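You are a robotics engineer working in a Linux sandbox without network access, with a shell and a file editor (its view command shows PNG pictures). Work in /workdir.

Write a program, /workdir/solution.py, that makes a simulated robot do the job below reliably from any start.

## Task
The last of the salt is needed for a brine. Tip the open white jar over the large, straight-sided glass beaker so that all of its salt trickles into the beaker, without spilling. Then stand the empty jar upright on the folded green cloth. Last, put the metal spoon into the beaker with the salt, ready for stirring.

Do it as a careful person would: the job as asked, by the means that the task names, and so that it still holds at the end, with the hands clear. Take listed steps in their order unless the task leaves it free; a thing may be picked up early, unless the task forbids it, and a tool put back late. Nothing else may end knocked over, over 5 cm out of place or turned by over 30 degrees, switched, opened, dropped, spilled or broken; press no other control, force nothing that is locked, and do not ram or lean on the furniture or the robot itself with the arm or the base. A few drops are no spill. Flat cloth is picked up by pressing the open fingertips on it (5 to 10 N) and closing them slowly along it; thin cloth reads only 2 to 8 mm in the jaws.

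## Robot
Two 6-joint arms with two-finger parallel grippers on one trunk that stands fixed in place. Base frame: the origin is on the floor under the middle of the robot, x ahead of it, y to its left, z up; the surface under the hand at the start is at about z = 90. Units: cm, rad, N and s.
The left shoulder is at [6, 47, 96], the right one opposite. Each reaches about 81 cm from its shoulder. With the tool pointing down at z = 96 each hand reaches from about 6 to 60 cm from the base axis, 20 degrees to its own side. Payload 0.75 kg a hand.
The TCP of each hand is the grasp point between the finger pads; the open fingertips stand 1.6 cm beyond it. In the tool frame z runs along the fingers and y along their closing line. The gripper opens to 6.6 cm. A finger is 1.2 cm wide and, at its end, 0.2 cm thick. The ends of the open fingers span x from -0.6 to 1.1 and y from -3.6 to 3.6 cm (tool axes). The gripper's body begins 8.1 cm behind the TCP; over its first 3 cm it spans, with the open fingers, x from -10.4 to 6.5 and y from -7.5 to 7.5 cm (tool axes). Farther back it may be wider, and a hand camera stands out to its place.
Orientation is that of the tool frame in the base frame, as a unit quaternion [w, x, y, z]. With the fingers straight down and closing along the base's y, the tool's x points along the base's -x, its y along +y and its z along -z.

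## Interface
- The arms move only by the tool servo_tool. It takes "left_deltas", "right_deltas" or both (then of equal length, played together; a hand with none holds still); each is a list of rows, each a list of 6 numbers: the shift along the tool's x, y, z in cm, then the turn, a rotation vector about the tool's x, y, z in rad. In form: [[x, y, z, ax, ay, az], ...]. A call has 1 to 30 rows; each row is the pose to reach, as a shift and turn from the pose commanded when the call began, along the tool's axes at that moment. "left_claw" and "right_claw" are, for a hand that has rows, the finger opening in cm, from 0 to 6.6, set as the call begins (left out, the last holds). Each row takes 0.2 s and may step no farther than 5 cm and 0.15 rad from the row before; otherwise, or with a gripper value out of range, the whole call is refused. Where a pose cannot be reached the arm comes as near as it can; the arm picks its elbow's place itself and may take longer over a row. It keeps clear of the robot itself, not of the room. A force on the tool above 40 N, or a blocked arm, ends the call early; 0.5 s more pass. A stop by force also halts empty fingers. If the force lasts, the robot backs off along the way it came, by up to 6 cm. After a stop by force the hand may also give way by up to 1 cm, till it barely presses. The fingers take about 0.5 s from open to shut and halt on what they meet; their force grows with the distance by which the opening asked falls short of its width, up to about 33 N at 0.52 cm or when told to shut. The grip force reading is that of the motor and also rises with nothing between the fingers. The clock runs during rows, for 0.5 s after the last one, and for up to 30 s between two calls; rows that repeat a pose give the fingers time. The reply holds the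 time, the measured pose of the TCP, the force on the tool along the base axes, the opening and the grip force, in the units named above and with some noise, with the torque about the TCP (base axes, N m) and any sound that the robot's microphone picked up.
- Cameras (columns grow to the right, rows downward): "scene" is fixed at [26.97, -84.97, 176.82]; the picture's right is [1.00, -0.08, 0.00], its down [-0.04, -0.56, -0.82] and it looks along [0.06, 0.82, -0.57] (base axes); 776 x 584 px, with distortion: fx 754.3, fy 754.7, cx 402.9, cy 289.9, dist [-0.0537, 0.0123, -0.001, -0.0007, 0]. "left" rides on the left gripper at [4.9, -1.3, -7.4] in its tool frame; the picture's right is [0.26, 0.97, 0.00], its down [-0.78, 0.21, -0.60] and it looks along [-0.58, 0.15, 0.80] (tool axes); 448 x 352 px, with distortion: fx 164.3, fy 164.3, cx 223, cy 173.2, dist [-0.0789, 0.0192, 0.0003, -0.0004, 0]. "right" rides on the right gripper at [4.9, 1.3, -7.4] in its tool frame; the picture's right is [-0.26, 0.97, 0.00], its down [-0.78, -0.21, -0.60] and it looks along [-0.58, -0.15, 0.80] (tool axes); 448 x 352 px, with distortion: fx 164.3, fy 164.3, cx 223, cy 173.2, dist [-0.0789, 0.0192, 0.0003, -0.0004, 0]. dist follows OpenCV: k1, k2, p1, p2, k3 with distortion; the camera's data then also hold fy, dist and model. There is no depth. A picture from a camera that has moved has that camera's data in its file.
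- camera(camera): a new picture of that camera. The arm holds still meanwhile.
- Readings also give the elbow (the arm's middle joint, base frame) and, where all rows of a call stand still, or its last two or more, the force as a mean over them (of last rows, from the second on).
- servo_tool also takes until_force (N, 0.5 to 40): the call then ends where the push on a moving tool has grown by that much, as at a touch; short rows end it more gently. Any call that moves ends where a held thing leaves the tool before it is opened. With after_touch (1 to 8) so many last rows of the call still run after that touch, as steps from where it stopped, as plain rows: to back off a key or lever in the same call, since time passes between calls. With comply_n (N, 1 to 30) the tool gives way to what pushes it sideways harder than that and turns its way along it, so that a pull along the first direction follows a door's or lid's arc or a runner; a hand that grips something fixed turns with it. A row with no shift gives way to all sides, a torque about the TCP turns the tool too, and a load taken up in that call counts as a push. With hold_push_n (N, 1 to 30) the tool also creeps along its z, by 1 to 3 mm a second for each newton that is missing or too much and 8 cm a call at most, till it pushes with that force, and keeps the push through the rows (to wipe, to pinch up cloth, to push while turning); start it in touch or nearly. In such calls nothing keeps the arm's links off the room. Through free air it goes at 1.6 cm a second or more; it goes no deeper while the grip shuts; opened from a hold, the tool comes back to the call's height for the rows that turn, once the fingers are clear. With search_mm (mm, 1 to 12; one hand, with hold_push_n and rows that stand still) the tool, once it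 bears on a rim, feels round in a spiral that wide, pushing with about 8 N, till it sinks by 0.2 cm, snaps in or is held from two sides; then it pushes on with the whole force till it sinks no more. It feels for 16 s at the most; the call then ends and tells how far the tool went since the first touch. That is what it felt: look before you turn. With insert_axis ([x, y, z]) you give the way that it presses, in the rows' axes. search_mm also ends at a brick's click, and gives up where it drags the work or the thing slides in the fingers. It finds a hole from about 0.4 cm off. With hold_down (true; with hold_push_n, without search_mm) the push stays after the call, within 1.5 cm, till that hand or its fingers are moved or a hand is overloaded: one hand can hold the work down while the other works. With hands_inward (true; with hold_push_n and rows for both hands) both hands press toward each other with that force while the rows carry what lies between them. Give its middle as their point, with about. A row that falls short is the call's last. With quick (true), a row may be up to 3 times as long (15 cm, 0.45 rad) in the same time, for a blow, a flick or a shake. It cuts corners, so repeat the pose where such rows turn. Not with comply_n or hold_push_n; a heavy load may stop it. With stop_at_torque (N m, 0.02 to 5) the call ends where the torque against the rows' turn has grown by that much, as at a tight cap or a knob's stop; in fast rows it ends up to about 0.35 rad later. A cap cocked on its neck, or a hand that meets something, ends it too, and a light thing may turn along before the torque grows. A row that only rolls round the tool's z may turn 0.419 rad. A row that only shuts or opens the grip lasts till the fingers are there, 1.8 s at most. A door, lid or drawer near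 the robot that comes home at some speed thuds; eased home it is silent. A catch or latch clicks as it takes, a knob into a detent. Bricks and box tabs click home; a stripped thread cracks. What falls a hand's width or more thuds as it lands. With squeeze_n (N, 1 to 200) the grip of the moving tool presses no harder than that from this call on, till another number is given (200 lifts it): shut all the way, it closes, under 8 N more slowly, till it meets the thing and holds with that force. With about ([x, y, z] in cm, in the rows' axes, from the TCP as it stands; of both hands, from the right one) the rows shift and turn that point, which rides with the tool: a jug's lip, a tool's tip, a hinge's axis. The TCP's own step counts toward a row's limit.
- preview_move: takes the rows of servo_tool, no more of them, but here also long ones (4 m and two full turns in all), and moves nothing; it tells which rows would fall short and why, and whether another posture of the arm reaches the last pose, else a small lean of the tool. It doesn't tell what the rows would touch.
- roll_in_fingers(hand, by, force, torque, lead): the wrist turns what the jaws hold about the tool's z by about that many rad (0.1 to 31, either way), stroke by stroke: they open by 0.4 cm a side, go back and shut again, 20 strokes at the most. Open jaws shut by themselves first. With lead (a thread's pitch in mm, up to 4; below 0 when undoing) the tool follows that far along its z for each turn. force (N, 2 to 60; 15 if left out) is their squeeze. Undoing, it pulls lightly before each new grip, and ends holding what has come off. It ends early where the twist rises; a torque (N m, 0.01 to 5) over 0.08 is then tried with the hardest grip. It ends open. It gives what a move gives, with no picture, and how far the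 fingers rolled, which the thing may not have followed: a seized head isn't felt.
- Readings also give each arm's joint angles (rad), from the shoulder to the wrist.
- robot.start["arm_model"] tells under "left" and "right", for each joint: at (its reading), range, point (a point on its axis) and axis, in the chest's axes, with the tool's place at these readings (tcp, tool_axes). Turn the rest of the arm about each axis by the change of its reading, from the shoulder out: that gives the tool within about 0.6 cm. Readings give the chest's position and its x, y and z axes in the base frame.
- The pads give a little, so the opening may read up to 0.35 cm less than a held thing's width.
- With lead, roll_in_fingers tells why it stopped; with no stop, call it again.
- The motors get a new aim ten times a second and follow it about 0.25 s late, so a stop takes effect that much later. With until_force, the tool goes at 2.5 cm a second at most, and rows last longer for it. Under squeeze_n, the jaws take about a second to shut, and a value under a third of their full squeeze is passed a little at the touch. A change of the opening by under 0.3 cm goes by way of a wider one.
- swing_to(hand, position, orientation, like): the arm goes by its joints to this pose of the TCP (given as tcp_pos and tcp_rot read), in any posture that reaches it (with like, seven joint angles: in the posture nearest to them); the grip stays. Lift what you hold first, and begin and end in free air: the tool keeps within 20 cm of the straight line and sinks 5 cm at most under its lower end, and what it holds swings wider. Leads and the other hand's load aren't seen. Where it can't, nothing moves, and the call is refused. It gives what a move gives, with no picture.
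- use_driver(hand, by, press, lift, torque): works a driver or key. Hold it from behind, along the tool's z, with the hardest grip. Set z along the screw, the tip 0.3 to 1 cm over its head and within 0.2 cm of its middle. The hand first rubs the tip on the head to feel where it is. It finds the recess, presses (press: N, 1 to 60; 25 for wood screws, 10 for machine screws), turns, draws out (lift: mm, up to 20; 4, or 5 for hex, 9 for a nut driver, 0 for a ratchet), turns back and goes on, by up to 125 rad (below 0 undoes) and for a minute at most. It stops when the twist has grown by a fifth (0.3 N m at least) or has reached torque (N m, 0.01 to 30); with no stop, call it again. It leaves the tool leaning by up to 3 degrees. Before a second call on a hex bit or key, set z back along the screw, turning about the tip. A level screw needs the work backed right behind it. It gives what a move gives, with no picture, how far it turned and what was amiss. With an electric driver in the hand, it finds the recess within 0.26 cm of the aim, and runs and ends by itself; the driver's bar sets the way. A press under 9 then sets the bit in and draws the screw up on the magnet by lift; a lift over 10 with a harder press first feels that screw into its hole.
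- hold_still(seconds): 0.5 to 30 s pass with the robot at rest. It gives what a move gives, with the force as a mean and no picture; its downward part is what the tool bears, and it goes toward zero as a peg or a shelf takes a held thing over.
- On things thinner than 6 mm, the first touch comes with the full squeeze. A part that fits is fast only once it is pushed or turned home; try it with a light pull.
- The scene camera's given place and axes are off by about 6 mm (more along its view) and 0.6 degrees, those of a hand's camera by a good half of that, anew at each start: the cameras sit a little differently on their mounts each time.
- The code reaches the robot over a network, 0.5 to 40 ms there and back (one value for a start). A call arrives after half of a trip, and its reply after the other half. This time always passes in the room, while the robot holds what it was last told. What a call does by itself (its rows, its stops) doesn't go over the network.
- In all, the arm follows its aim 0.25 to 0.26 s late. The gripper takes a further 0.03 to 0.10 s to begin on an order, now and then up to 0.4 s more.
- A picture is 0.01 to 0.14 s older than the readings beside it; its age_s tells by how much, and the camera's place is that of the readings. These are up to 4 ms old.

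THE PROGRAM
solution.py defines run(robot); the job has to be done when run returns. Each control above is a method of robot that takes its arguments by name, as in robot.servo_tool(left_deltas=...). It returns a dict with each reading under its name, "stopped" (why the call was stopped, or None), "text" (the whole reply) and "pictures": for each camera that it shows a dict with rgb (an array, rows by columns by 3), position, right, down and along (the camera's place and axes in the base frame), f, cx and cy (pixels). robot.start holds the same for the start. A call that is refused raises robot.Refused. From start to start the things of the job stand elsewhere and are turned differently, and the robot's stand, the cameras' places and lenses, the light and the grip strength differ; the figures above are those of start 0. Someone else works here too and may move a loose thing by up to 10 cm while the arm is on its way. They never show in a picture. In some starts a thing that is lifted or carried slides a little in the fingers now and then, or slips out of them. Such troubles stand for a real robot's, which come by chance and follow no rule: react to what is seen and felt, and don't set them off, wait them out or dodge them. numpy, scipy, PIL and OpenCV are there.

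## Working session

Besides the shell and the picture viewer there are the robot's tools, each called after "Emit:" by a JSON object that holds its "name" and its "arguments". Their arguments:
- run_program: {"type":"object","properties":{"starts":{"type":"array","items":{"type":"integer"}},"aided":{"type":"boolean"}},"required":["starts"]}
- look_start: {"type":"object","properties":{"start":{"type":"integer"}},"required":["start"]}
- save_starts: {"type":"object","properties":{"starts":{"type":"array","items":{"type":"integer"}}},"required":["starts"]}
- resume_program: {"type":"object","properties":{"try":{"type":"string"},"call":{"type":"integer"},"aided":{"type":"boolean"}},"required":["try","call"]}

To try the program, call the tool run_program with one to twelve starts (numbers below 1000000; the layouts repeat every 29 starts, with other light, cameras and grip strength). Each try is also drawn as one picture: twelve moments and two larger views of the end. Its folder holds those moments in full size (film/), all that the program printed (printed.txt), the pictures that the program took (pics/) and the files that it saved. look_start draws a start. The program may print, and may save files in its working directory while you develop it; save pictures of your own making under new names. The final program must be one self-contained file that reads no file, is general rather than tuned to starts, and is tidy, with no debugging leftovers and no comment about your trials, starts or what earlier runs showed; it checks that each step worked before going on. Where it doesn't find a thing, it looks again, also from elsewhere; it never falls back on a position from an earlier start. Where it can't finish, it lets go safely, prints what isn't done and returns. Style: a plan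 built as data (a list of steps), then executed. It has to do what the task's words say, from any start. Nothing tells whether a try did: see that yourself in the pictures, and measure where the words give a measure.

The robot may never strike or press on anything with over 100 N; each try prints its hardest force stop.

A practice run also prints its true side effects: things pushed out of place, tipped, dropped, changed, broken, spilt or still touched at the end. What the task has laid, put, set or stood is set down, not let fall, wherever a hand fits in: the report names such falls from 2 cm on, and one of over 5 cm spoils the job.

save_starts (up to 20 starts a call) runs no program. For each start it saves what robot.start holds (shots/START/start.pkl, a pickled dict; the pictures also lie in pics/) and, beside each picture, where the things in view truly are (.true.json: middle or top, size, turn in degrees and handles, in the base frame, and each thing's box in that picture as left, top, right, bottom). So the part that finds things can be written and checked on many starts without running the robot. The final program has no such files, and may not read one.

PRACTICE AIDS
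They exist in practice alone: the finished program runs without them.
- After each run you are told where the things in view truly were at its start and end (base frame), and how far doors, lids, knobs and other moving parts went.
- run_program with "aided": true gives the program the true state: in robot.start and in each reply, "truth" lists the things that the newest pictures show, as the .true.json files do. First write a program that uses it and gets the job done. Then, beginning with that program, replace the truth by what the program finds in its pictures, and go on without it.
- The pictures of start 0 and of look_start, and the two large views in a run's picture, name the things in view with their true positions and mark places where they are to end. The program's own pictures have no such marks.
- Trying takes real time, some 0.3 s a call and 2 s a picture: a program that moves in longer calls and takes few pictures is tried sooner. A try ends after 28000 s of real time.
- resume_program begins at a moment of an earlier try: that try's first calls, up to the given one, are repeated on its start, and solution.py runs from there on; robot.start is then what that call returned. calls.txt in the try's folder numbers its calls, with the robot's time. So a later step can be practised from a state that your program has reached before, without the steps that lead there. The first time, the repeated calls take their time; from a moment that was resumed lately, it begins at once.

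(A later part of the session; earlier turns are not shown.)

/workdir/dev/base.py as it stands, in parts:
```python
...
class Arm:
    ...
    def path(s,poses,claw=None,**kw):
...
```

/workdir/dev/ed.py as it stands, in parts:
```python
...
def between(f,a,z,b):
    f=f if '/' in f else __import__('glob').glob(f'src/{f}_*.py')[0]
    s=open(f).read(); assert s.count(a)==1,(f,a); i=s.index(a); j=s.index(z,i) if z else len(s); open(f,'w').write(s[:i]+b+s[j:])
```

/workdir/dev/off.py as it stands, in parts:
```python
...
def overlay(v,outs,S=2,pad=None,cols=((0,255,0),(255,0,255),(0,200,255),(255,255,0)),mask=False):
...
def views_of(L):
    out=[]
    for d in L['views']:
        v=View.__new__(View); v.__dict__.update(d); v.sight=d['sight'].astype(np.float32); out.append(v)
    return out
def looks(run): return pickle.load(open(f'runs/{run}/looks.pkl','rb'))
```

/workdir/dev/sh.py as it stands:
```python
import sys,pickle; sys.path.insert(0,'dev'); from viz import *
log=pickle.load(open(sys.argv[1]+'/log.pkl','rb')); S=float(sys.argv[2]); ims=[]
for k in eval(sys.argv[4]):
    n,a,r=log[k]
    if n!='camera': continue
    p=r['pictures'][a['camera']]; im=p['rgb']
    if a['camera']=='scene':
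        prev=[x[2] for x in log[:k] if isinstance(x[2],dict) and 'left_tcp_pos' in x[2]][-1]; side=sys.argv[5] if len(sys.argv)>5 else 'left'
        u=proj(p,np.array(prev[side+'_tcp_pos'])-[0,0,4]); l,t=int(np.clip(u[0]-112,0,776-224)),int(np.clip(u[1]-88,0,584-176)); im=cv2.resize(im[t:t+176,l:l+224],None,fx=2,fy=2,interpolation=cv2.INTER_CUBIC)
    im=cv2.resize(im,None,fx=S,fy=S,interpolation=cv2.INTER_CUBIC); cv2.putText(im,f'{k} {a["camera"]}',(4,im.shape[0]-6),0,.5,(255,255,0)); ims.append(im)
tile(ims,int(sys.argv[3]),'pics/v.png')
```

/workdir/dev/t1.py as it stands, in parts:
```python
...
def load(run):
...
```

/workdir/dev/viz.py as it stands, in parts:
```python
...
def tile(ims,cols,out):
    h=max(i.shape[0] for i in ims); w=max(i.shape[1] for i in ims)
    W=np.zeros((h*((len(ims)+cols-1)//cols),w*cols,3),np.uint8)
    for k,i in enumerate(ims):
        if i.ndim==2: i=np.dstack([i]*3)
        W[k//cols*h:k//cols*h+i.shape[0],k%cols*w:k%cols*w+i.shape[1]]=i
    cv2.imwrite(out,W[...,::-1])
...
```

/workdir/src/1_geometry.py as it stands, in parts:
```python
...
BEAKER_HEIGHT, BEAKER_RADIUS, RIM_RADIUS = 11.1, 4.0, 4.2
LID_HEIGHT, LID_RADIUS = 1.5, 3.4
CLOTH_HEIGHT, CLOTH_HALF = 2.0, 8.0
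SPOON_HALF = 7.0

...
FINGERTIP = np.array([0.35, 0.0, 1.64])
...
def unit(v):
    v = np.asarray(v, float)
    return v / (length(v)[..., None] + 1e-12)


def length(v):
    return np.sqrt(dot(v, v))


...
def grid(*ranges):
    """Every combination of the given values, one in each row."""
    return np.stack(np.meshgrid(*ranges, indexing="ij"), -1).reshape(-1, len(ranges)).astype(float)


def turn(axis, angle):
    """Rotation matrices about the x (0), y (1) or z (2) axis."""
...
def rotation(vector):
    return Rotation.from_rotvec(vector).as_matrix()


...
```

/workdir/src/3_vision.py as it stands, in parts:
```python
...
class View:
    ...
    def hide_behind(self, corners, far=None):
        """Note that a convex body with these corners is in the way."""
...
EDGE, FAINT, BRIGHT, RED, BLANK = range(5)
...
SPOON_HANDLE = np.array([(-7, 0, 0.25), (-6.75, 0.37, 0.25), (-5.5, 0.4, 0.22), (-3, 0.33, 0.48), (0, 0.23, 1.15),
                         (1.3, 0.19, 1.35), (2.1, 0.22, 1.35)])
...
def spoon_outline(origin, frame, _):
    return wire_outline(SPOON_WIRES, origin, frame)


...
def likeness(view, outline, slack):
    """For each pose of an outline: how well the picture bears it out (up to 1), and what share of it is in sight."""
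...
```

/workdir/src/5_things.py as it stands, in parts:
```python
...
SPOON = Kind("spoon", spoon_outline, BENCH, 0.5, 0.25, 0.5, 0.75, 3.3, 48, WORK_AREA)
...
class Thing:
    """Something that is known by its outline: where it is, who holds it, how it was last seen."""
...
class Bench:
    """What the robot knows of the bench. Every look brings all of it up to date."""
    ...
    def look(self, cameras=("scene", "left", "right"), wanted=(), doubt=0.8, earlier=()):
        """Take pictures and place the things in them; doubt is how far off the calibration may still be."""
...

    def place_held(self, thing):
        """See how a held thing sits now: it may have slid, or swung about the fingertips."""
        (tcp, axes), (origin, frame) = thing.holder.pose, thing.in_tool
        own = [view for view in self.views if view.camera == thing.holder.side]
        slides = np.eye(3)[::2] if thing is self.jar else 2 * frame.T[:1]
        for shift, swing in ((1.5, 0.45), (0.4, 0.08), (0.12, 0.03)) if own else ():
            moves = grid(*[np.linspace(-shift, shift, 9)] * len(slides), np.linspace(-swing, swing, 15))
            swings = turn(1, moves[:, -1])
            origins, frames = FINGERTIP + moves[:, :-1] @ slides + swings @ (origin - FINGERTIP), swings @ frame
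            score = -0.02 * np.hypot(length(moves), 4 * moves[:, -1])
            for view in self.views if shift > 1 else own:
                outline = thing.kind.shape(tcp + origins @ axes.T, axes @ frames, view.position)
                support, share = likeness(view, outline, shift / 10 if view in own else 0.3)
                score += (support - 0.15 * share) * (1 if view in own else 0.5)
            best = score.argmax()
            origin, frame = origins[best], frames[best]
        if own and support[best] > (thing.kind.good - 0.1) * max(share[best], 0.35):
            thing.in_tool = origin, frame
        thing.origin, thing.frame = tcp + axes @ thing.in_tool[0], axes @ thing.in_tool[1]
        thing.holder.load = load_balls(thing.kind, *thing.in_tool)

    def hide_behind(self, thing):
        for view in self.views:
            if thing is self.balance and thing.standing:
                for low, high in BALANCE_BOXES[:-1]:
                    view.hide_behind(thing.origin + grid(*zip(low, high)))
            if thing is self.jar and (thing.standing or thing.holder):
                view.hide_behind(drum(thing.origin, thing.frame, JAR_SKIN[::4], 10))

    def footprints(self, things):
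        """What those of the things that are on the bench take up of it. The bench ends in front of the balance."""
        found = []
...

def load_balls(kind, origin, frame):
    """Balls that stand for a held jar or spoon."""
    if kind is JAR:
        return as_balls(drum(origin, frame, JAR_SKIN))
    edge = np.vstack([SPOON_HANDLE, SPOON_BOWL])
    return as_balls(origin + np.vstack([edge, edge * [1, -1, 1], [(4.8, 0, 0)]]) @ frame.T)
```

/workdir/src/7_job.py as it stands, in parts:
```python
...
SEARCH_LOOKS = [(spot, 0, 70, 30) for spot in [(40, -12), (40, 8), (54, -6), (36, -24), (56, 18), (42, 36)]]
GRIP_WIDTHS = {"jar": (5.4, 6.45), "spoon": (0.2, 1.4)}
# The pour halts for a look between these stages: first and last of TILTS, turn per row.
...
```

```bash
cd /workdir && python3 - <<'EOF'
import pickle,numpy as np
np.set_printoptions(suppress=True,precision=2,linewidth=200)
log=pickle.load(open('runs/013_start16/log.pkl','rb'))
for k in list(range(95,119))+list(range(166,178)):
    n,a,r=log[k]
    if n=='camera':
        T=[t for t in r.get('truth') or [] if t['name']=='sample spoon']
        if a['camera']=='right' and T: print(k,'spoon',T[0]['centre'],T[0].get('yaw'))
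        continue
    rows=a.get('right_deltas')
    print(k,n,list(a)[:2],len(rows) if rows else '',r['time_s'],r['right_tcp_pos'],'F',r['right_ft_force'],r['right_ft_torque'],r['right_width'],(r['stopped'] or '')[:20])
    if r['stopped']: print(np.array(rows)[:4], r['text'][-400:])
    if 'thud' in r['text'] or 'sound' in r['text']: print(r['text'][-300:])
EOF
python3 dev/sh.py runs/013_start16 0.9 3 '[98,99,100,105,106,107,169,170,171]' right
```

```text
95 servo_tool ['left_deltas']  162.5 [46.44, -12.84, 112.61] F [-6.8, -6.2, -7.2] [0.17, -0.08, 0.04] 6.62 
96 servo_tool ['right_deltas', 'right_claw'] 4 164.0 [46.44, -12.84, 112.6] F [3.3, 2.3, 3.4] [-0.23, 0.24, 0.04] 2.81 
97 servo_tool ['right_deltas'] 22 169.0 [44.19, -3.35, 96.79] F [5.3, 5.0, 0.7] [0.29, -0.23, -0.03] 2.81 
100 spoon [48.8, 2.3, 90.7] 148.0
103 spoon [48.8, 2.3, 90.7] 148.0
104 servo_tool ['right_deltas'] 26 176.9 [44.19, -3.63, 97.71] F [-24.0, -25.8, -10.5] [0.16, -0.28, -0.02] 2.81 stopped in row 3 (ri
[[ 0.03 -0.25 -1.41  0.03  0.02  0.03]
 [ 0.12 -0.15 -1.99  0.04  0.03  0.1 ]
 [ 0.26  0.04 -2.85  0.06  0.06  0.2 ]
 [ 0.39  0.26 -3.71  0.08  0.08  0.3 ]] 
right_elbow: [23.21, -27.62, 112.87]
right joints allow a turn about the tool's z of: [4.712, -1.222]
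chest position: [0.01, -0.01, 96.0]
chest axes: [[1.0, 0.0, 0.0], [0.0, 1.0, 0.0], [0.0, 0.0, 1.0]]
stops so far: 1, the hardest at 40 N
stopped in row 3 (right hand): the force on the tool passed its limit at 40 N (the readings are from after the stop); the commanded pose is now the measured one
107 spoon [48.8, 2.3, 90.7] 148.0
108 swing_to ['hand', 'position']  182.5 [44.28, -3.55, 97.75] F [16.1, 18.3, 6.8] [-0.33, 0.15, -0.03] 2.81 
109 servo_tool ['right_deltas'] 25 183.6 [44.25, -3.82, 98.53] F [-23.2, -26.2, -11.3] [0.16, -0.29, -0.02] 2.81 stopped in row 3 (ri
[[-0.03 -0.04 -1.33  0.02  0.02  0.03]
 [ 0.08  0.06 -1.9   0.04  0.03  0.1 ]
 [ 0.25  0.25 -2.76  0.06  0.06  0.21]
 [ 0.4   0.49 -3.62  0.08  0.08  0.31]] 
right_elbow: [22.69, -28.07, 113.27]
right joints allow a turn about the tool's z of: [4.712, -1.222]
chest position: [0.01, -0.01, 96.0]
chest axes: [[1.0, 0.0, 0.0], [0.0, 1.0, 0.0], [0.0, 0.0, 1.0]]
stops so far: 2, the hardest at 40 N
stopped in row 3 (right hand): the force on the tool passed its limit at 40 N (the readings are from after the stop); the commanded pose is now the measured one
112 spoon [48.8, 2.3, 90.7] 148.0
113 swing_to ['hand', 'position']  187.1 [44.27, -3.78, 98.52] F [3.3, 3.6, 0.8] [-0.15, 0.13, 0.0] 2.81 
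114 servo_tool ['right_deltas'] 25 188.2 [44.17, -3.89, 99.4] F [-21.5, -25.2, -11.2] [0.13, -0.26, -0.04] 2.81 stopped in row 3 (ri
[[-0.01 -0.04 -1.32  0.02  0.01  0.03]
 [ 0.12  0.07 -1.87  0.04  0.03  0.1 ]
 [ 0.3   0.27 -2.69  0.06  0.05  0.2 ]
 [ 0.48  0.5  -3.51  0.08  0.07  0.3 ]] 
right_elbow: [22.06, -28.21, 113.98]
right joints allow a turn about the tool's z of: [4.712, -1.396]
chest position: [0.01, -0.01, 96.0]
chest axes: [[1.0, 0.0, 0.0], [0.0, 1.0, 0.0], [0.0, 0.0, 1.0]]
stops so far: 3, the hardest at 40 N
stopped in row 3 (right hand): the force on the tool passed its limit at 40 N (the readings are from after the stop); the commanded pose is now the measured one
117 spoon [48.8, 2.3, 90.7] 148.0
118 swing_to ['hand', 'position']  191.9 [44.2, -3.84, 99.42] F [6.1, 7.3, 1.6] [-0.1, 0.13, 0.01] 2.81 
166 servo_tool ['right_deltas'] 5 274.1 [41.59, -1.04, 91.33] F [3.6, 1.7, 11.5] [-0.26, 0.24, 0.16] 1.62 
167 servo_tool ['right_deltas', 'right_claw'] 4 275.7 [41.6, -1.01, 91.33] F [-1.6, -3.3, 8.4] [-0.09, 0.31, 0.11] 0.75 
168 servo_tool ['right_deltas'] 9 278.0 [41.71, -1.05, 95.16] F [10.9, 9.9, 2.5] [-0.25, 0.16, 0.15] 0.75 
171 spoon [41.8, 5.4, 94.6] 89.0
172 servo_tool ['right_deltas'] 17 282.5 [46.86, 0.81, 108.5] F [3.4, 1.9, -6.3] [-0.2, 0.35, 0.02] 0.76 
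173 servo_tool ['right_deltas'] 17 286.4 [56.72, -8.59, 117.65] F [15.3, 12.7, 9.3] [-0.02, -0.06, 0.04] 0.17 
174 servo_tool ['right_deltas', 'right_claw'] 4 288.0 [56.64, -8.63, 117.52] F [-1.3, -2.3, -4.6] [0.16, -0.28, 0.07] 2.84 
175 servo_tool ['right_deltas'] 8 290.2 [54.08, -9.92, 119.27] F [-3.5, -2.1, -5.3] [0.15, -0.27, 0.04] 2.84 
176 servo_tool ['right_deltas'] 8 292.3 [50.51, -12.05, 123.98] F [7.5, 6.1, 6.9] [-0.18, 0.33, 0.0] 2.84 
177 servo_tool ['right_deltas', 'right_claw'] 4 293.9 [50.5, -12.05, 124.0] F [-3.2, -3.5, -6.6] [0.17, -0.26, 0.06] 6.59 
```

View /workdir/pics/v.png

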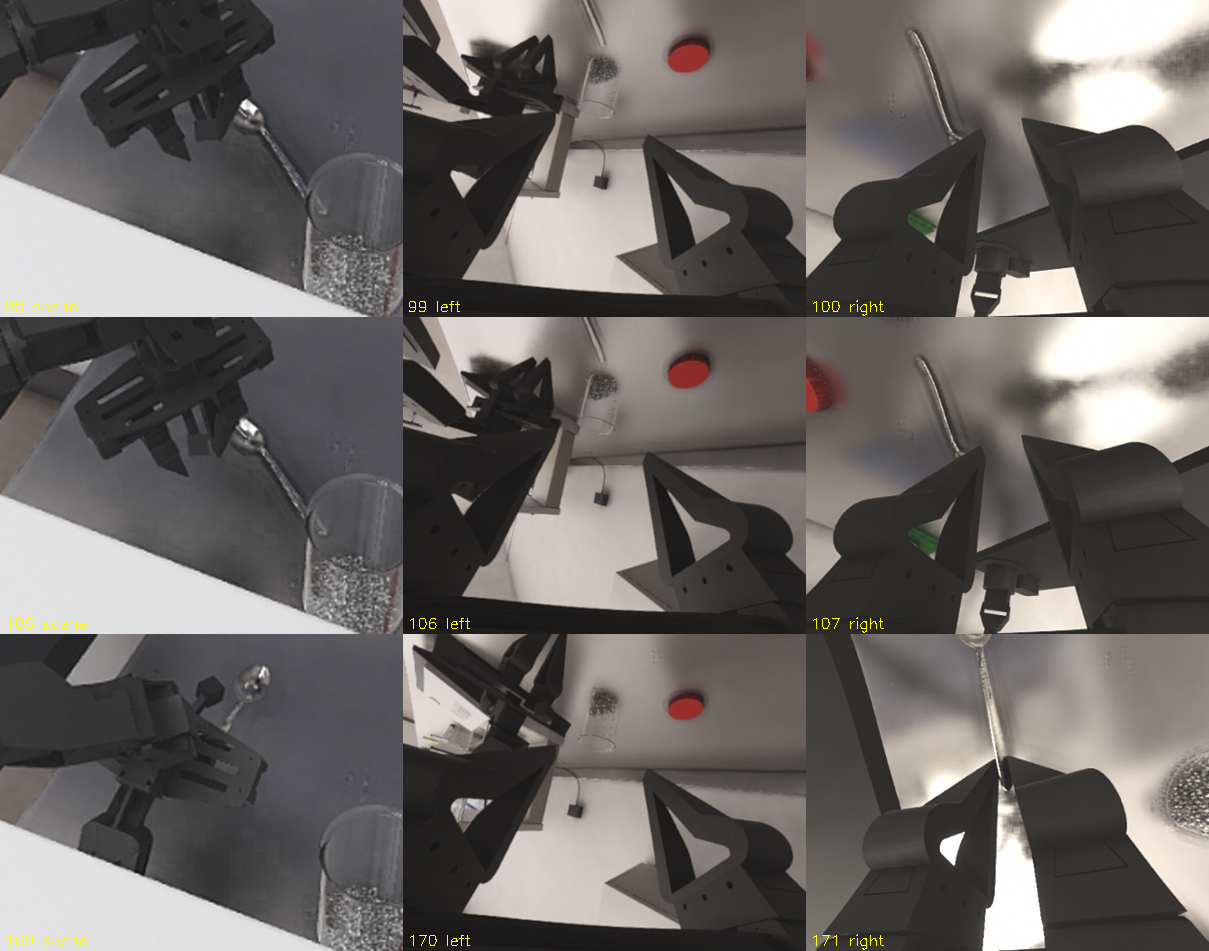

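```bash
cd /workdir && python3 - <<'EOF'
import pickle,numpy as np,glob
np.set_printoptions(suppress=True,precision=2,linewidth=200)
for f in sorted(glob.glob('runs/01[0-3]_*/log.pkl')):
    log=pickle.load(open(f,'rb')); o=f[5:18]
    for side in ('left','right'):
        D=[]
        for n,a,r in log:
            if n=='servo_tool' and isinstance(r,dict) and side+'_deltas' in a:
                e=abs(r[side+'_joint angles'][3]); F=np.linalg.norm(r[side+'_ft_force']); D.append((e,F,F*.3*np.sin((e-.196)/2),bool(r['stopped'])))
        D=np.array(D)
        if len(D)==0: continue
        s=D[D[:,0]<1.1]
        o+=f' {side[0]} minelbow {np.sort(D[:,0])[:3]} tau {s[:,2].max() if len(s) else 0:.2f} Fmax {D[:,1].max():.0f} stops {D[D[:,3]>0,0]}'
    print(o)
EOF
```

```text
010_start0/lo l minelbow [0.73 1.36 1.37] tau 0.55 Fmax 13 stops [] r minelbow [0.89 1.16 1.66] tau 0.30 Fmax 18 stops []
010_start10/l l minelbow [0.56 0.56 0.58] tau 2.96 Fmax 32 stops [2.27] r minelbow [0.9  1.5  1.62] tau 0.69 Fmax 11 stops []
011_start0/lo l minelbow [0.73 1.29 1.37] tau 1.42 Fmax 32 stops [1.76] r minelbow [0.61 0.62 0.68] tau 2.71 Fmax 27 stops []
011_start4/lo l minelbow [0.73 0.95 1.49] tau 1.96 Fmax 24 stops [2.34] r minelbow [0.95 1.02 1.04] tau 1.96 Fmax 16 stops [1.7]
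011_start8/lo l minelbow [0.72 0.89 0.89] tau 1.13 Fmax 25 stops [1.61] r minelbow [0.78 1.8  1.8 ] tau 0.78 Fmax 9 stops []
012_start0/lo l minelbow [0.68 0.74 0.87] tau 2.17 Fmax 20 stops [] r minelbow [0.69 0.88 1.15] tau 1.75 Fmax 24 stops []
012_start7/lo l minelbow [0.73 0.73 0.81] tau 2.94 Fmax 25 stops [] r minelbow [1.21 1.22 1.22] tau 0.00 Fmax 18 stops []
012_start8/lo l minelbow [0.72 0.85 0.99] tau 1.21 Fmax 17 stops [] r minelbow [0.77 1.14 1.33] tau 1.69 Fmax 20 stops []
013_start10/l l minelbow [0.27 0.31 0.57] tau 3.22 Fmax 31 stops [] r minelbow [0.78 0.91 1.5 ] tau 0.99 Fmax 9 stops []
013_start16/l l minelbow [0.53 0.58 0.6 ] tau 2.95 Fmax 34 stops [] r minelbow [0.58 0.6  0.63] tau 2.36 Fmax 37 stops [0.6  0.63 0.65]
013_start20/l l minelbow [0.67 0.7  0.71] tau 1.45 Fmax 19 stops [] r minelbow [1.12 1.25 1.25] tau 0.00 Fmax 16 stops []
013_start3/lo l minelbow [0.73 0.74 0.76] tau 2.05 Fmax 20 stops [] r minelbow [0.67 0.67 0.67] tau 3.18 Fmax 27 stops []
```

```bash
cd /workdir && python3 - <<'EOF'
import pickle,numpy as np
log=pickle.load(open('runs/013_start16/log.pkl','rb'))
for k in (172,173,174):
    r=log[k][2]; print(k,[l for l in r['text'].split('\n') if not l.startswith(('left','chest'))], [ (t['centre']) for t in r.get('truth') or [] if t['name']=='sample spoon'])
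EOF
ls runs/013_start16/film; tail -25 runs/013_start16/calls.txt | cut -c1-150
```

```text
172 ['time_s: 282.5', 'right_tcp_pos: [46.86, 0.81, 108.5]', 'right_tcp_rot: [0.236, -0.015, 0.932, 0.276]', 'right_ft_force: [3.4, 1.9, -6.3]', 'right_ft_torque: [-0.2, 0.35, 0.02]', 'right_width: 0.76', 'right_finger_force: 33.1', 'right_joint angles: [0.859, 0.503, 0.0, 0.941, 0.017, 0.956, 0.822]', 'right_elbow: [18.75, -31.89, 119.22]', "right joints allow a turn about the tool's z of: [2.094, -3.84]", 'stops so far: 3, the hardest at 40 N'] [[44.0, 4.3, 104.3]]
173 ['time_s: 286.4', 'right_tcp_pos: [56.72, -8.59, 117.65]', 'right_tcp_rot: [0.46, -0.263, 0.842, 0.099]', 'right_ft_force: [15.3, 12.7, 9.3]', 'right_ft_torque: [-0.02, -0.06, 0.04]', 'right_width: 0.17', 'right_finger_force: 33.6', 'right_joint angles: [0.695, 0.45, 0.0, 0.836, -0.192, 0.892, 0.131]', 'right_elbow: [20.14, -35.25, 120.34]', "right joints allow a turn about the tool's z of: [2.793, -3.142]", 'stops so far: 3, the hardest at 40 N'] [[57.3, -7.3, 112.0]]
174 ['time_s: 288.0', 'right_tcp_pos: [56.64, -8.63, 117.52]', 'right_tcp_rot: [0.456, -0.264, 0.844, 0.098]', 'right_ft_force: [-1.3, -2.3, -4.6]', 'right_mean force: [2.8, 1.54, -0.55]', 'right_ft_torque: [0.16, -0.28, 0.07]', 'right_width: 2.84', 'right_finger_force: 0.1', 'right_joint angles: [0.696, 0.45, 0.0, 0.836, -0.192, 0.899, 0.131]', 'right_elbow: [20.14, -35.25, 120.34]', "right joints allow a turn about the tool's z of: [2.793, -3.142]", 'stops so far: 3, the hardest at 40 N'] [[60.6, -6.7, 96.9]]
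00_0s.png
01_38s.png
02_62s.png
03_90s.png
04_115s.png
05_133s.png
06_163s.png
07_184s.png
08_229s.png
09_278s.png
10_294s.png
11_304s.png
166 274.1 s servo_tool
167 275.7 s servo_tool
168 278.0 s servo_tool
169 278.0 s camera
170 278.0 s camera
171 278.1 s camera
172 282.5 s servo_tool
173 286.4 s servo_tool
174 288.0 s servo_tool
175 290.2 s servo_tool
176 292.3 s servo_tool
177 293.9 s servo_tool
178 293.9 s camera
179 293.9 s camera
180 293.9 s camera
181 296.9 s servo_tool
182 296.9 s camera
183 297.0 s camera
184 297.0 s camera
185 299.3 s servo_tool
186 299.3 s camera
187 299.3 s camera
188 299.3 s camera
189 301.8 s servo_tool
190 303.9 s servo_tool
```

```bash
cd /workdir && cat dev/replay.py dev/off.py dev/ed.py; grep -n 'SPOON_HANDLE =' -A22 src/3_vision.py; grep -n 'def likeness' -A22 src/3_vision.py; python3 - <<'EOF'
import pickle,numpy as np,glob
W=[]
for f in sorted(glob.glob('runs/0*/log.pkl')):
    try: log=pickle.load(open(f,'rb'))
    except Exception as e: continue
    for x in log:
        r=x[-1]
        if isinstance(r,dict):
            for s in('left','right'):
                if r.get(s+'_width',9)<.45: W.append((f[5:17],r[s+'_width']))
import collections
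D=collections.defaultdict(list)
for a,b in W: D[a].append(b)
print(dict(D))
EOF
```

```text
# replays a run with its own solution.py and stores every look's views (as the spoon search would get them)
import sys,pickle,os,contextlib,io
run=sys.argv[1]; src=open(run+'/solution.py').read().split('# ---- recorder')[0]; G={}; exec(src,G); np=G['np']
log=pickle.load(open(run+'/log.pkl','rb')); T={}; OUT=[]
class R:
    class Refused(Exception): pass
    start=log[0][2]; k=0
    def __getattr__(s,n):
        def f(**a):
            s.k+=1; assert log[s.k][0]==n; r=log[s.k][2]
            if isinstance(r,str): raise s.Refused(r)
            T.update({t['name']:t for t in r.get('truth') or []}); return r
        return f
r=R(); T.update({t['name']:t for t in r.start.get('truth') or []}); B=G['Bench']; look=B.look
def hooked(b,*a,**k):
    look(b,*a,**k)
    OUT.append(dict(k=r.k,truth=dict(T),cloth=b.cloth,things={t.name:(t.origin,t.frame,t.holder and t.holder.side,t.in_tool) for t in b.things},poses={s:x.pose for s,x in b.arms.items()},
        views=[dict(camera=v.camera,rgb=v.rgb,focal=v.focal,distortion=v.distortion,lens=v.lens,position=v.position,axes=v.axes,sight=np.minimum(v.sight,255).astype(np.uint8)) for v in b.views]))
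B.look=hooked
try:
    with contextlib.redirect_stdout(io.StringIO()): G['run'](r)
except Exception as e: print('ended',repr(e)[:80])
pickle.dump(OUT,open(run+'/looks.pkl','wb')); print(run,len(OUT),r.k,len(log))
import sys,pickle,glob,time; sys.path.insert(0,'dev')
from viz import tile,zoom
exec(''.join(open(f).read() for f in sorted(glob.glob('src/*.py'))))
np.set_printoptions(suppress=True,precision=2,linewidth=200)
def overlay(v,outs,S=2,pad=None,cols=((0,255,0),(255,0,255),(0,200,255),(255,255,0)),mask=False):
    im=v.rgb.copy()
    if mask: im[v.sight<200,2]=160
    im=cv2.resize(im,None,fx=S,fy=S,interpolation=cv2.INTER_CUBIC); A=[]
    for k,o in enumerate(outs):
        U,_,_,sh=v.trace(o); A.append(U[sh])
        for u in U[sh]: cv2.circle(im,(int((u[0]+.5)*S),int((u[1]+.5)*S)),1,cols[k%4],-1)
    if pad and len(np.vstack(A)):
        U=np.vstack(A); l,t=np.maximum((U.min(0)-pad)*S,0).astype(int); r,b=((U.max(0)+pad)*S).astype(int); im=im[t:b,l:r]
    return im
def views_of(L):
    out=[]
    for d in L['views']:
        v=View.__new__(View); v.__dict__.update(d); v.sight=d['sight'].astype(np.float32); out.append(v)
    return out
def looks(run): return pickle.load(open(f'runs/{run}/looks.pkl','rb'))
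def sub(f,a,b,n=1):
    f=f if '/' in f else __import__('glob').glob(f'src/{f}_*.py')[0]
    s=open(f).read(); assert s.count(a)>=1,(f,a); assert n==0 or s.count(a)==1,('many',a); open(f,'w').write(s.replace(a,b))
def between(f,a,z,b):
    f=f if '/' in f else __import__('glob').glob(f'src/{f}_*.py')[0]
    s=open(f).read(); assert s.count(a)==1,(f,a); i=s.index(a); j=s.index(z,i) if z else len(s); open(f,'w').write(s[:i]+b+s[j:])
184:SPOON_HANDLE = np.array([(-7, 0, 0.25), (-6.75, 0.37, 0.25), (-5.5, 0.4, 0.22), (-3, 0.33, 0.48), (0, 0.23, 1.15),
185-                         (1.3, 0.19, 1.35), (2.1, 0.22, 1.35)])
186-SPOON_BOWL = np.array([(2.3, 0.37, 1.35), (2.8, 0.87, 1.25), (3.6, 1.3, 1.15), (4.6, 1.47, 1.05), (5.6, 1.28, 1),
187-                       (6.4, 0.9, 1), (6.85, 0.47, 1), (7, 0, 1)])
188-SPOON_WIRES = [wire(np.multiply(line, [1, sign, 1]), spacing, kind) for sign in (1, -1) for line, spacing, kind in [
189-    (SPOON_HANDLE, 0.6, EDGE), (SPOON_BOWL, 0.35, EDGE),
190-    ([(-8.5, 0.3, 0), (-11.5, 0.3, 0)], 0.75, BLANK), ([(8.5, 0.3, 0.6), (11.5, 0.3, 0.6)], 0.75, BLANK)]]
191-
192-
193-def spoon_outline(origin, frame, _):
194-    return wire_outline(SPOON_WIRES, origin, frame)
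195-
196-
197-# The balance, from the middle of its foot: the boxes that hold it, and its plainest edges.
198-BALANCE_BOXES = np.array([[(-6.1, -10.2, 0), (18.3, 10.2, 37.5)], [(-18.3, -10.2, 0), (-14, 10.2, 6)],
199-                          [(-14, -10.2, 0), (-10, 10.2, 7.4)], [(-10, -10.2, 0), (-6, 10.2, 9)],
200-                          [(-9, -9, 23), (0, -3, 38.5)]])
201-BALANCE_WIRES = [wire(line, 2.5) for line in [
202-    [(-5.9, -10, 37), (-5.9, 10, 37), (17.6, 10, 37), (17.6, -10, 37), (-5.9, -10, 37)],
203-    [(-5.5, 10.1, 8.6), (-17.3, 10.1, 4.3), (-17.3, -10.1, 4.3), (-5.5, -10.1, 8.6), (-5.5, 10.1, 8.6)],
204-    [(-5.2, 9.5, 10), (-5.2, 9.5, 35)]]]
205-BALANCE_LEFT_WIRES = [wire([(-5, 10, 0), (17, 10, 0)], 2.5), wire([(16.9, 9.7, 7), (16.9, 9.7, 35)], 2.5)]
206-
227:def likeness(view, outline, slack):
228-    """For each pose of an outline: how well the picture bears it out (up to 1), and what share of it is in sight."""
229-    pixels, normals, scale, shown = view.trace(outline)
230-    sigma = np.clip(slack * np.median(scale[..., 0]), 0.3, 8)
231-    grain = blurred(view.grain, sigma)
232-    marks = (sample(grain[..., 0], pixels) * (normals[..., 0] ** 2 - normals[..., 1] ** 2)
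233-             + sample(grain[..., 1], pixels) * 2 * normals[..., 0] * normals[..., 1])
234-    ring = outline.kinds == RED
235-    if ring.any():
236-        red, at = blurred(np.clip(view.red / 0.25, 0, 1.3), sigma), pixels[..., ring, :]
237-        off = normals[..., ring, :] * (0.6 * scale[..., ring, None] + 1.5 * sigma + 1)
238-        marks[..., ring] = 1.5 * (sample(red, at) - np.maximum(sample(red, at + off), sample(red, at - off))) - 0.3
239-    blank = outline.kinds == BLANK
240-    marks[..., blank] = -2.5 * np.maximum(marks[..., blank] - 0.1, 0)
241-    count = np.sum(outline.shown & ~blank, -1) + 1e-9
242-    return (marks * shown).sum(-1) / count, (shown & ~blank).sum(-1) / count
243-
244-
245-def edge_offsets(view, outline, reach):
246-    """How far along its normal each point of an outline lies from its edge in the picture, and how surely."""
247-    pixels, normals, scale, shown = view.trace(outline)
248-    offsets = np.arange(-reach, reach + 0.1, 0.5)
249-Traceback (most recent call last):
  File "<stdin>", line 7, in <module>
KeyError: -1
```

```bash
cd /workdir && python3 - <<'EOF'
import sys; sys.path.insert(0,'dev'); from ed import *
sub('dev/replay.py','cloth=b.cloth,','cloth=b.cloth.origin,before=before,widths={s:x.width for s,x in b.arms.items()},')
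sub('dev/replay.py',"    look(b,*a,**k)\n","    before={t.name:t.in_tool for t in b.things}; look(b,*a,**k)\n")
import pickle,numpy as np,glob,collections
D=collections.defaultdict(list)
for f in sorted(glob.glob('runs/0*/log.pkl')):
    log=pickle.load(open(f,'rb'))
    for x in log:
        if not isinstance(x,tuple): continue
        r=x[-1]
        if isinstance(r,dict):
            for s in('left','right'):
                if r.get(s+'_width',9)<.45: D[f[5:17]].append(r[s+'_width'])
print(dict(D))
EOF
export OMP_NUM_THREADS=1; (for r in 012_start0 012_start7 012_start8 013_start10; do python3 dev/replay.py runs/$r; done) & (for r in 013_start3 013_start16 013_start20; do python3 dev/replay.py runs/$r; done); wait; df -h . | tail -1
```

```text
{'010_start10/': [0.02, 0.0, 0.0, 0.0, 0.01, 0.0, 0.01, 0.01], '011_start0/l': [0.01], '011_start4/l': [0.0, 0.0], '011_start8/l': [0.0, 0.02, 0.03, 0.02], '013_start16/': [0.17]}
runs/012_start0 20 110 111
runs/013_start3 35 199 200
runs/012_start7 25 151 152
runs/012_start8 23 146 147
runs/013_start16 34 190 191
runs/013_start10 20 117 118
runs/013_start20 21 116 117
/dev/vda        252G  3.6G   78G   5% /
```

```bash
cd /workdir && python3 - <<'EOF'
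import sys; sys.path.insert(0,'dev'); from ed import *
between('5','    def place_held(','    def hide_behind(self, thing)','''    def place_held(self, thing):
        """See how a held thing sits now: it may have slid, swung about the fingertips or rolled between them."""
        arm = thing.holder
        if any(view.camera == arm.side for view in self.views):
            rolled = arm.width < FLAT_HANDLE and abs(thing.in_tool[1][1, 1]) > 0.7
            guesses = rolled_flat(*thing.in_tool) if rolled else [thing.in_tool]
            thing.in_tool = max((self.seat(thing, guess) for guess in guesses), key=lambda seat: seat[0])[1]
        tcp, axes = arm.pose
        thing.origin, thing.frame = tcp + axes @ thing.in_tool[0], axes @ thing.in_tool[1]
        arm.load = load_balls(thing.kind, *thing.in_tool)

    def seat(self, thing, guess):
        """How well the views bear out a held thing's best pose near a guess, and that pose in the tool."""
        (tcp, axes), (origin, frame) = thing.holder.pose, guess
        views = sorted(self.views, key=lambda view: view.camera == thing.holder.side)
        slides = np.eye(3)[::2] if thing is self.jar else 2 * frame.T[:1]
        for shift, swing in ((1.5, 0.45), (0.4, 0.08), (0.12, 0.03)):
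            moves = grid(*[np.linspace(-shift, shift, 9)] * len(slides), np.linspace(-swing, swing, 15))
            swings = turn(1, moves[:, -1])
            origins, frames = FINGERTIP + moves[:, :-1] @ slides + swings @ (origin - FINGERTIP), swings @ frame
            score = -0.02 * np.hypot(length(moves), 4 * moves[:, -1])
            for view in views if shift > 1 or thing is self.spoon else views[-1:]:
                outline = thing.kind.shape(tcp + origins @ axes.T, axes @ frames, view.position)
                support, share = likeness(view, outline, shift / 10 if view is views[-1] else 0.3)
                score += (support - 0.15 * share) * (1 if view is views[-1] else 0.5)
            best = score.argmax()
            origin, frame = origins[best], frames[best]
        proven = support[best] > (thing.kind.good - 0.1) * max(share[best], 0.35)
        return score[best], (origin, frame) if proven else guess

''')
sub('5','def load_balls(kind','''def rolled_flat(origin, frame):
    """The two poses in the tool of a spoon whose handle has rolled from its edges onto its flat."""
    along = (FINGERTIP - origin) @ frame[:, 0] + np.array([-0.5, 0.5])
    ends = origin + np.c_[along, 0 * along, np.interp(along, *SPOON_HANDLE.T[::2])] @ frame.T
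    rolls = rotation(np.outer([np.pi / 2, -np.pi / 2], unit(ends[1] - ends[0])))
    return [(ends[0] + roll @ (origin - ends[0]), roll @ frame) for roll in rolls]


def load_balls(kind''')
sub('1','SPOON_HALF = 7.0','SPOON_HALF, FLAT_HANDLE = 7.0, 0.3')
sub('1','LID_HEIGHT, LID_RADIUS = 1.5, 3.4','LID_HEIGHT = 1.5')
sub('7','"spoon": (0.2, 1.4)','"spoon": (0.09, 1.4)')
EOF
cat > dev/t8.py <<'EOF'
exec(open('dev/off.py').read())
CASES=[]
for run in ['012_start0','012_start7','012_start8','013_start3','013_start10','013_start16','013_start20']:
    for L in looks(run):
        if L['things']['spoon'][2]: CASES.append((run,L))
pickle.dump(CASES,open('/tmp/held.pkl','wb'))
EOF
python3 dev/t8.py
cat > dev/t9.py <<'EOF'
exec(open('dev/off.py').read())
last=None; ims=[]
for run,L in pickle.load(open('/tmp/held.pkl','rb')):
    side=L['things']['spoon'][2]; b=Bench.__new__(Bench); b.views=views_of(L); b.jar=None; b.spoon=th=Thing(SPOON)
    class A: pose=L['poses'][side]; width=L['widths'][side]
    A.side=side; th.holder=A; bef=L['before']['spoon']
    if last is not None and np.allclose(bef[0],last[0][0]): bef=last[1]
    th.in_tool=bef; b.place_held(th); last=L['things']['spoon'][3],th.in_tool
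    tcp,ax=A.pose; T=np.array(L['truth']['sample spoon']['centre']); e=lambda it:(tcp+ax@(it[0]+.7*it[1][:,2])-T)@(ax@it[1])
    print(run,L['k'],A.width,'before',e(bef),'old',e(L['things']['spoon'][3]),'new',e(th.in_tool))
    if len(sys.argv)>1 and (run,L['k']) in eval(sys.argv[1]):
        for v in b.views: ims.append(cv2.resize(overlay(v,[spoon_outline(tcp+ax@it[0],ax@it[1],0) for it in (th.in_tool,bef)],3,25),(400,330)))
if ims: tile(ims,3,'pics/v.png')
EOF
python3 dev/t9.py
```

```text
012_start0 93 0.82 before [ 0.29  0.18 -0.12] old [-0.39  0.18  0.25] new [0.33 0.18 0.03]
012_start0 98 0.82 before [-0.12 -0.21 -0.13] old [-0.17 -0.21 -0.5 ] new [-0.17 -0.21 -0.17]
012_start7 98 0.55 before [-0.02  0.15  0.16] old [0.4  0.14 0.12] new [0.05 0.14 0.14]
012_start7 103 0.55 before [-0.21 -0.18  0.2 ] old [ 0.61 -0.18  0.15] new [ 0.18 -0.18  0.18]
012_start7 134 0.83 before [-0.22  0.01  0.07] old [ 0.2   0.01 -0.3 ] new [-0.02  0.01 -0.01]
012_start7 139 0.83 before [-0.    0.5   0.05] old [ 0.65  0.5  -0.54] new [ 0.09  0.5  -0.18]
012_start8 94 0.54 before [0.23 0.36 0.02] old [-0.21  0.32  0.13] new [-0.08  0.33  0.1 ]
012_start8 99 0.54 before [0.04 0.4  0.01] old [0.07 0.38 0.09] new [-0.03  0.4   0.02]
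012_start8 129 0.76 before [ 0.51  0.19 -0.08] old [ 0.25  0.19 -0.07] new [ 0.32  0.19 -0.16]
012_start8 134 0.76 before [-0.17  0.3  -0.52] old [-0.26  0.3  -0.39] new [-0.42  0.3  -0.15]
013_start3 149 0.56 before [ 0.36 -0.29  0.02] old [ 0.59 -0.29 -0.01] new [ 0.34 -0.29 -0.03]
013_start3 154 0.55 before [-0.22 -0.45  0.15] old [-0.32 -0.45  0.04] new [-0.33 -0.45  0.05]
013_start3 182 0.81 before [-0.23 -0.33  0.08] old [-0.19 -0.33 -0.32] new [-0.42 -0.33 -0.04]
013_start3 187 0.82 before [-0.14  0.21  0.37] old [ 0.92  0.21 -0.27] new [0.07 0.21 0.26]
013_start10 99 0.81 before [-0.27  0.04  0.  ] old [-0.59  0.04 -0.01] new [-0.61  0.04 -0.04]
013_start10 104 0.8 before [-0.3  -0.67  0.31] old [-0.47 -0.67 -0.  ] new [-0.49 -0.67  0.01]
013_start16 138 0.51 before [-0.23 -0.1  -0.02] old [-0.73 -0.1  -0.45] new [-0.44 -0.1  -0.33]
013_start16 143 0.51 before [-0.27 -0.15 -0.37] old [-0.39 -0.15 -0.45] new [-0.28 -0.15 -0.35]
013_start16 171 0.75 before [ 0.06 -0.09 -0.06] old [ 1.63 -0.1  -0.98] new [ 1.63 -0.1  -0.98]
013_start20 99 0.78 before [-0.31  0.71  0.02] old [-0.31  0.71  0.02] new [-0.31  0.71  0.02]
013_start20 103 0.78 before [-0.31 -0.06  0.72] old [-0.31 -0.06  0.72] new [-0.31 -0.06  0.72]
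```

```bash
cd /workdir && python3 dev/t9.py "[('013_start16',171),('013_start20',99),('013_start20',103)]" >/dev/null
```

```text
(no output)
```

View /workdir/pics/v.png

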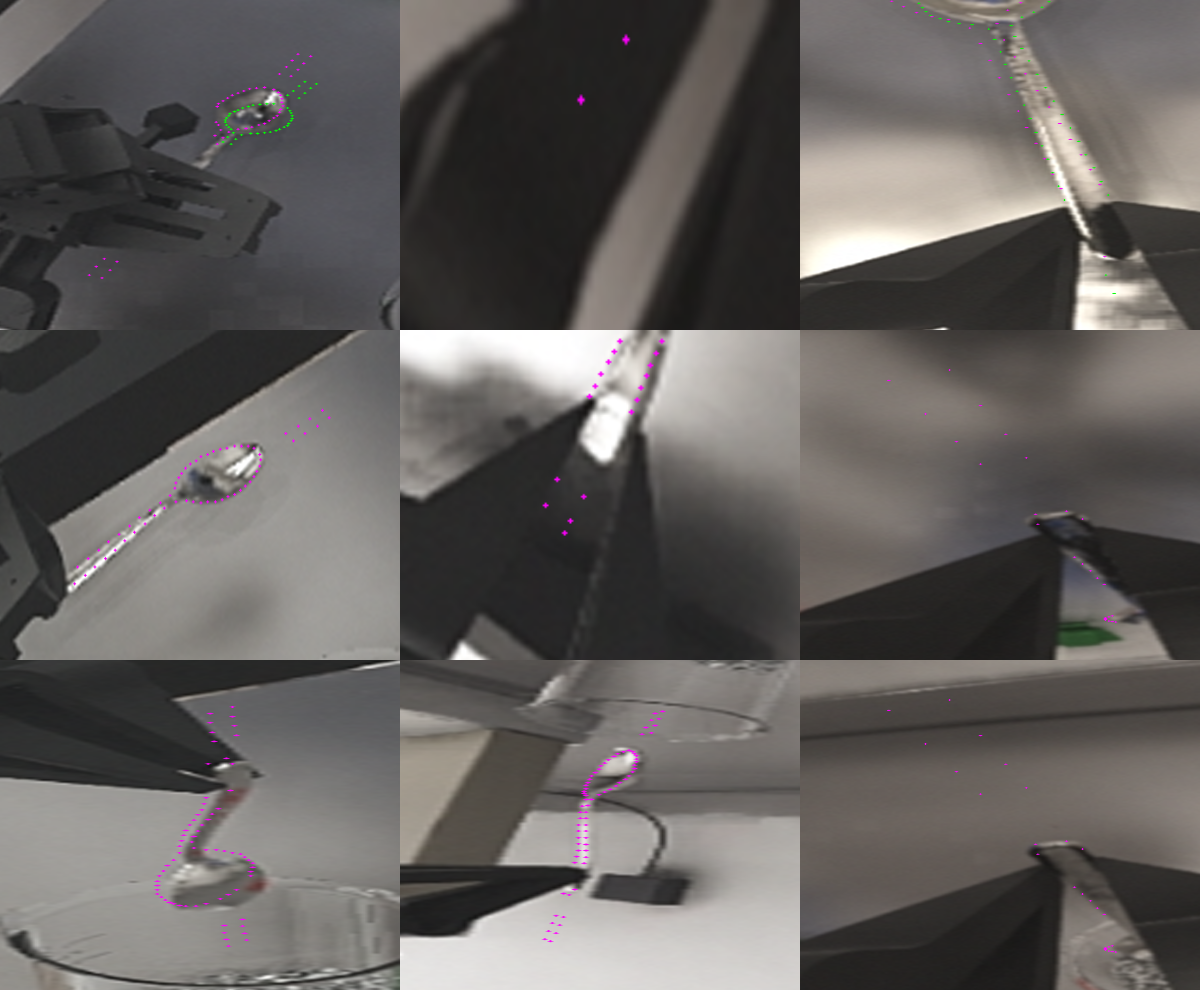

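```bash
cd /workdir && grep -n BLANK src/3_vision.py | cut -c1-140; python3 - <<'EOF'
import sys; sys.path.insert(0,'dev'); from ed import *
between('5','    def seat(self','    def hide_behind(self, thing)','''    def seat(self, thing, guess):
        """How well the views bear out a held thing's best pose near a guess, and that pose in the tool."""
        (tcp, axes), (origin, frame) = thing.holder.pose, guess
        slides, say = (np.eye(3)[::2], [0.5, 0, 0]) if thing is self.jar else (2 * frame.T[:1], [1, 1, 1])
        for shift, swing, others_say in zip((1.5, 0.4, 0.12), (0.45, 0.08, 0.03), say):
            moves = grid(*[np.linspace(-shift, shift, 9)] * len(slides), np.linspace(-swing, swing, 15))
            swings = turn(1, moves[:, -1])
            origins, frames = FINGERTIP + moves[:, :-1] @ slides + swings @ (origin - FINGERTIP), swings @ frame
            score, proven = -0.02 * np.hypot(length(moves), 4 * moves[:, -1]), np.zeros(len(moves), bool)
            for view in self.views:
                own = view.camera == thing.holder.side
                if own or others_say:
                    outline = thing.kind.shape(tcp + origins @ axes.T, axes @ frames, view.position)
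                    edges = outline._replace(shown=outline.shown & (outline.kinds != BLANK))
                    support, share = likeness(view, edges, shift / 10 if own else 0.3)
                    score += (support - 0.15 * share) * (1 if own else others_say)
                    proven |= support > (thing.kind.good - 0.1) * np.maximum(share, 0.35)
            best = score.argmax()
            origin, frame = origins[best], frames[best]
        return score[best], (origin, frame) if proven[best] else guess

''')
s=open('dev/t9.py').read()
s=s.replace("    if len(sys.argv)>1","""    good=th.in_tool; out=[]
    for sl,sw in ((1.2,0),(-1.2,.1),(0,.3),(.5,-.3)):
        th.in_tool=FINGERTIP+sl*good[1][:,0]+turn(1,sw)@(good[0]-FINGERTIP),turn(1,sw)@good[1]; b.place_held(th); out.append(round(float(length(e(th.in_tool)[::2])),1))
    th.in_tool=good; print('      perturbed ->',out)
    if len(sys.argv)>1""")
open('dev/t9.py','w').write(s)
EOF
python3 dev/t9.py | paste - - | sed 's/old.*new/new/; s/  */ /g'
```

```text
119:EDGE, FAINT, BRIGHT, RED, BLANK = range(5)
190:    ([(-8.5, 0.3, 0), (-11.5, 0.3, 0)], 0.75, BLANK), ([(8.5, 0.3, 0.6), (11.5, 0.3, 0.6)], 0.75, BLANK)]]
239:    blank = outline.kinds == BLANK
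012_start0 93 0.82 before [ 0.29 0.18 -0.12] new [0.33 0.18 0.06]	 perturbed -> [0.3, 0.3, 0.3, 0.4]
012_start0 98 0.82 before [-0.12 -0.21 -0.09] new [-0.17 -0.21 -0.23]	 perturbed -> [0.3, 0.4, 0.3, 0.4]
012_start7 98 0.55 before [-0.02 0.15 0.16] new [0.05 0.15 0.14]	 perturbed -> [0.3, 0.3, 0.3, 0.3]
012_start7 103 0.55 before [-0.21 -0.18 0.2 ] new [ 0.01 -0.18 0.14]	 perturbed -> [0.2, 0.3, 0.3, 0.3]
012_start7 134 0.83 before [-0.22 0.01 0.07] new [-0.02 0.01 0.01]	 perturbed -> [0.1, 0.2, 0.0, 0.2]
012_start7 139 0.83 before [-0. 0.5 0.07] new [-0. 0.5 0.01]	 perturbed -> [0.1, 0.0, 0.1, 0.0]
012_start8 94 0.54 before [0.23 0.36 0.02] new [-0.08 0.34 0.09]	 perturbed -> [0.1, 0.2, 0.1, 0.1]
012_start8 99 0.54 before [0.04 0.41 0. ] new [0.04 0.4 0.01]	 perturbed -> [0.7, 0.2, 0.2, 0.6]
012_start8 129 0.76 before [ 0.51 0.19 -0.08] new [ 0.32 0.19 -0.14]	 perturbed -> [0.3, 0.2, 0.3, 0.2]
012_start8 134 0.76 before [-0.18 0.3 -0.5 ] new [-0.42 0.3 -0.16]	 perturbed -> [0.4, 0.5, 0.5, 0.5]
013_start3 149 0.56 before [ 0.36 -0.29 0.02] new [ 0.44 -0.29 0. ]	 perturbed -> [0.4, 0.4, 0.4, 0.8]
013_start3 154 0.55 before [-0.12 -0.45 0.2 ] new [-0.34 -0.45 0.07]	 perturbed -> [0.9, 0.3, 0.3, 0.3]
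013_start3 182 0.81 before [-0.23 -0.33 0.08] new [-0.76 -0.33 0.23]	 perturbed -> [0.8, 0.7, 0.8, 0.7]
013_start3 187 0.82 before [-0.45 0.21 0.63] new [0.01 0.21 0.3 ]	 perturbed -> [0.3, 0.3, 0.3, 0.3]
013_start10 99 0.81 before [-0.27 0.04 0. ] new [-0.61 0.04 0. ]	 perturbed -> [0.6, 0.7, 0.6, 0.5]
013_start10 104 0.8 before [-0.3 -0.67 0.35] new [-0.49 -0.67 0.01]	 perturbed -> [0.4, 0.5, 0.5, 0.3]
013_start16 138 0.51 before [-0.23 -0.1 -0.02] new [ 0.4 -0.1 -0.07]	 perturbed -> [0.4, 0.6, 1.1, 1.1]
013_start16 143 0.51 before [ 0.56 -0.15 -0.13] new [ 0.06 -0.15 0.02]	 perturbed -> [0.8, 0.4, 0.1, 0.5]
013_start16 171 0.75 before [ 0.06 -0.09 -0.06] new [ 1.03 -0.09 -0.56]	 perturbed -> [1.2, 1.1, 1.3, 2.7]
013_start20 99 0.78 before [-0.31 0.71 0.02] new [-0.11 0.71 0.16]	 perturbed -> [1.4, 0.0, 0.2, 1.3]
013_start20 103 0.78 before [-0.09 -0.06 0.86] new [-0.17 -0.06 0.63]	 perturbed -> [0.7, 0.6, 0.6, 0.6]
```

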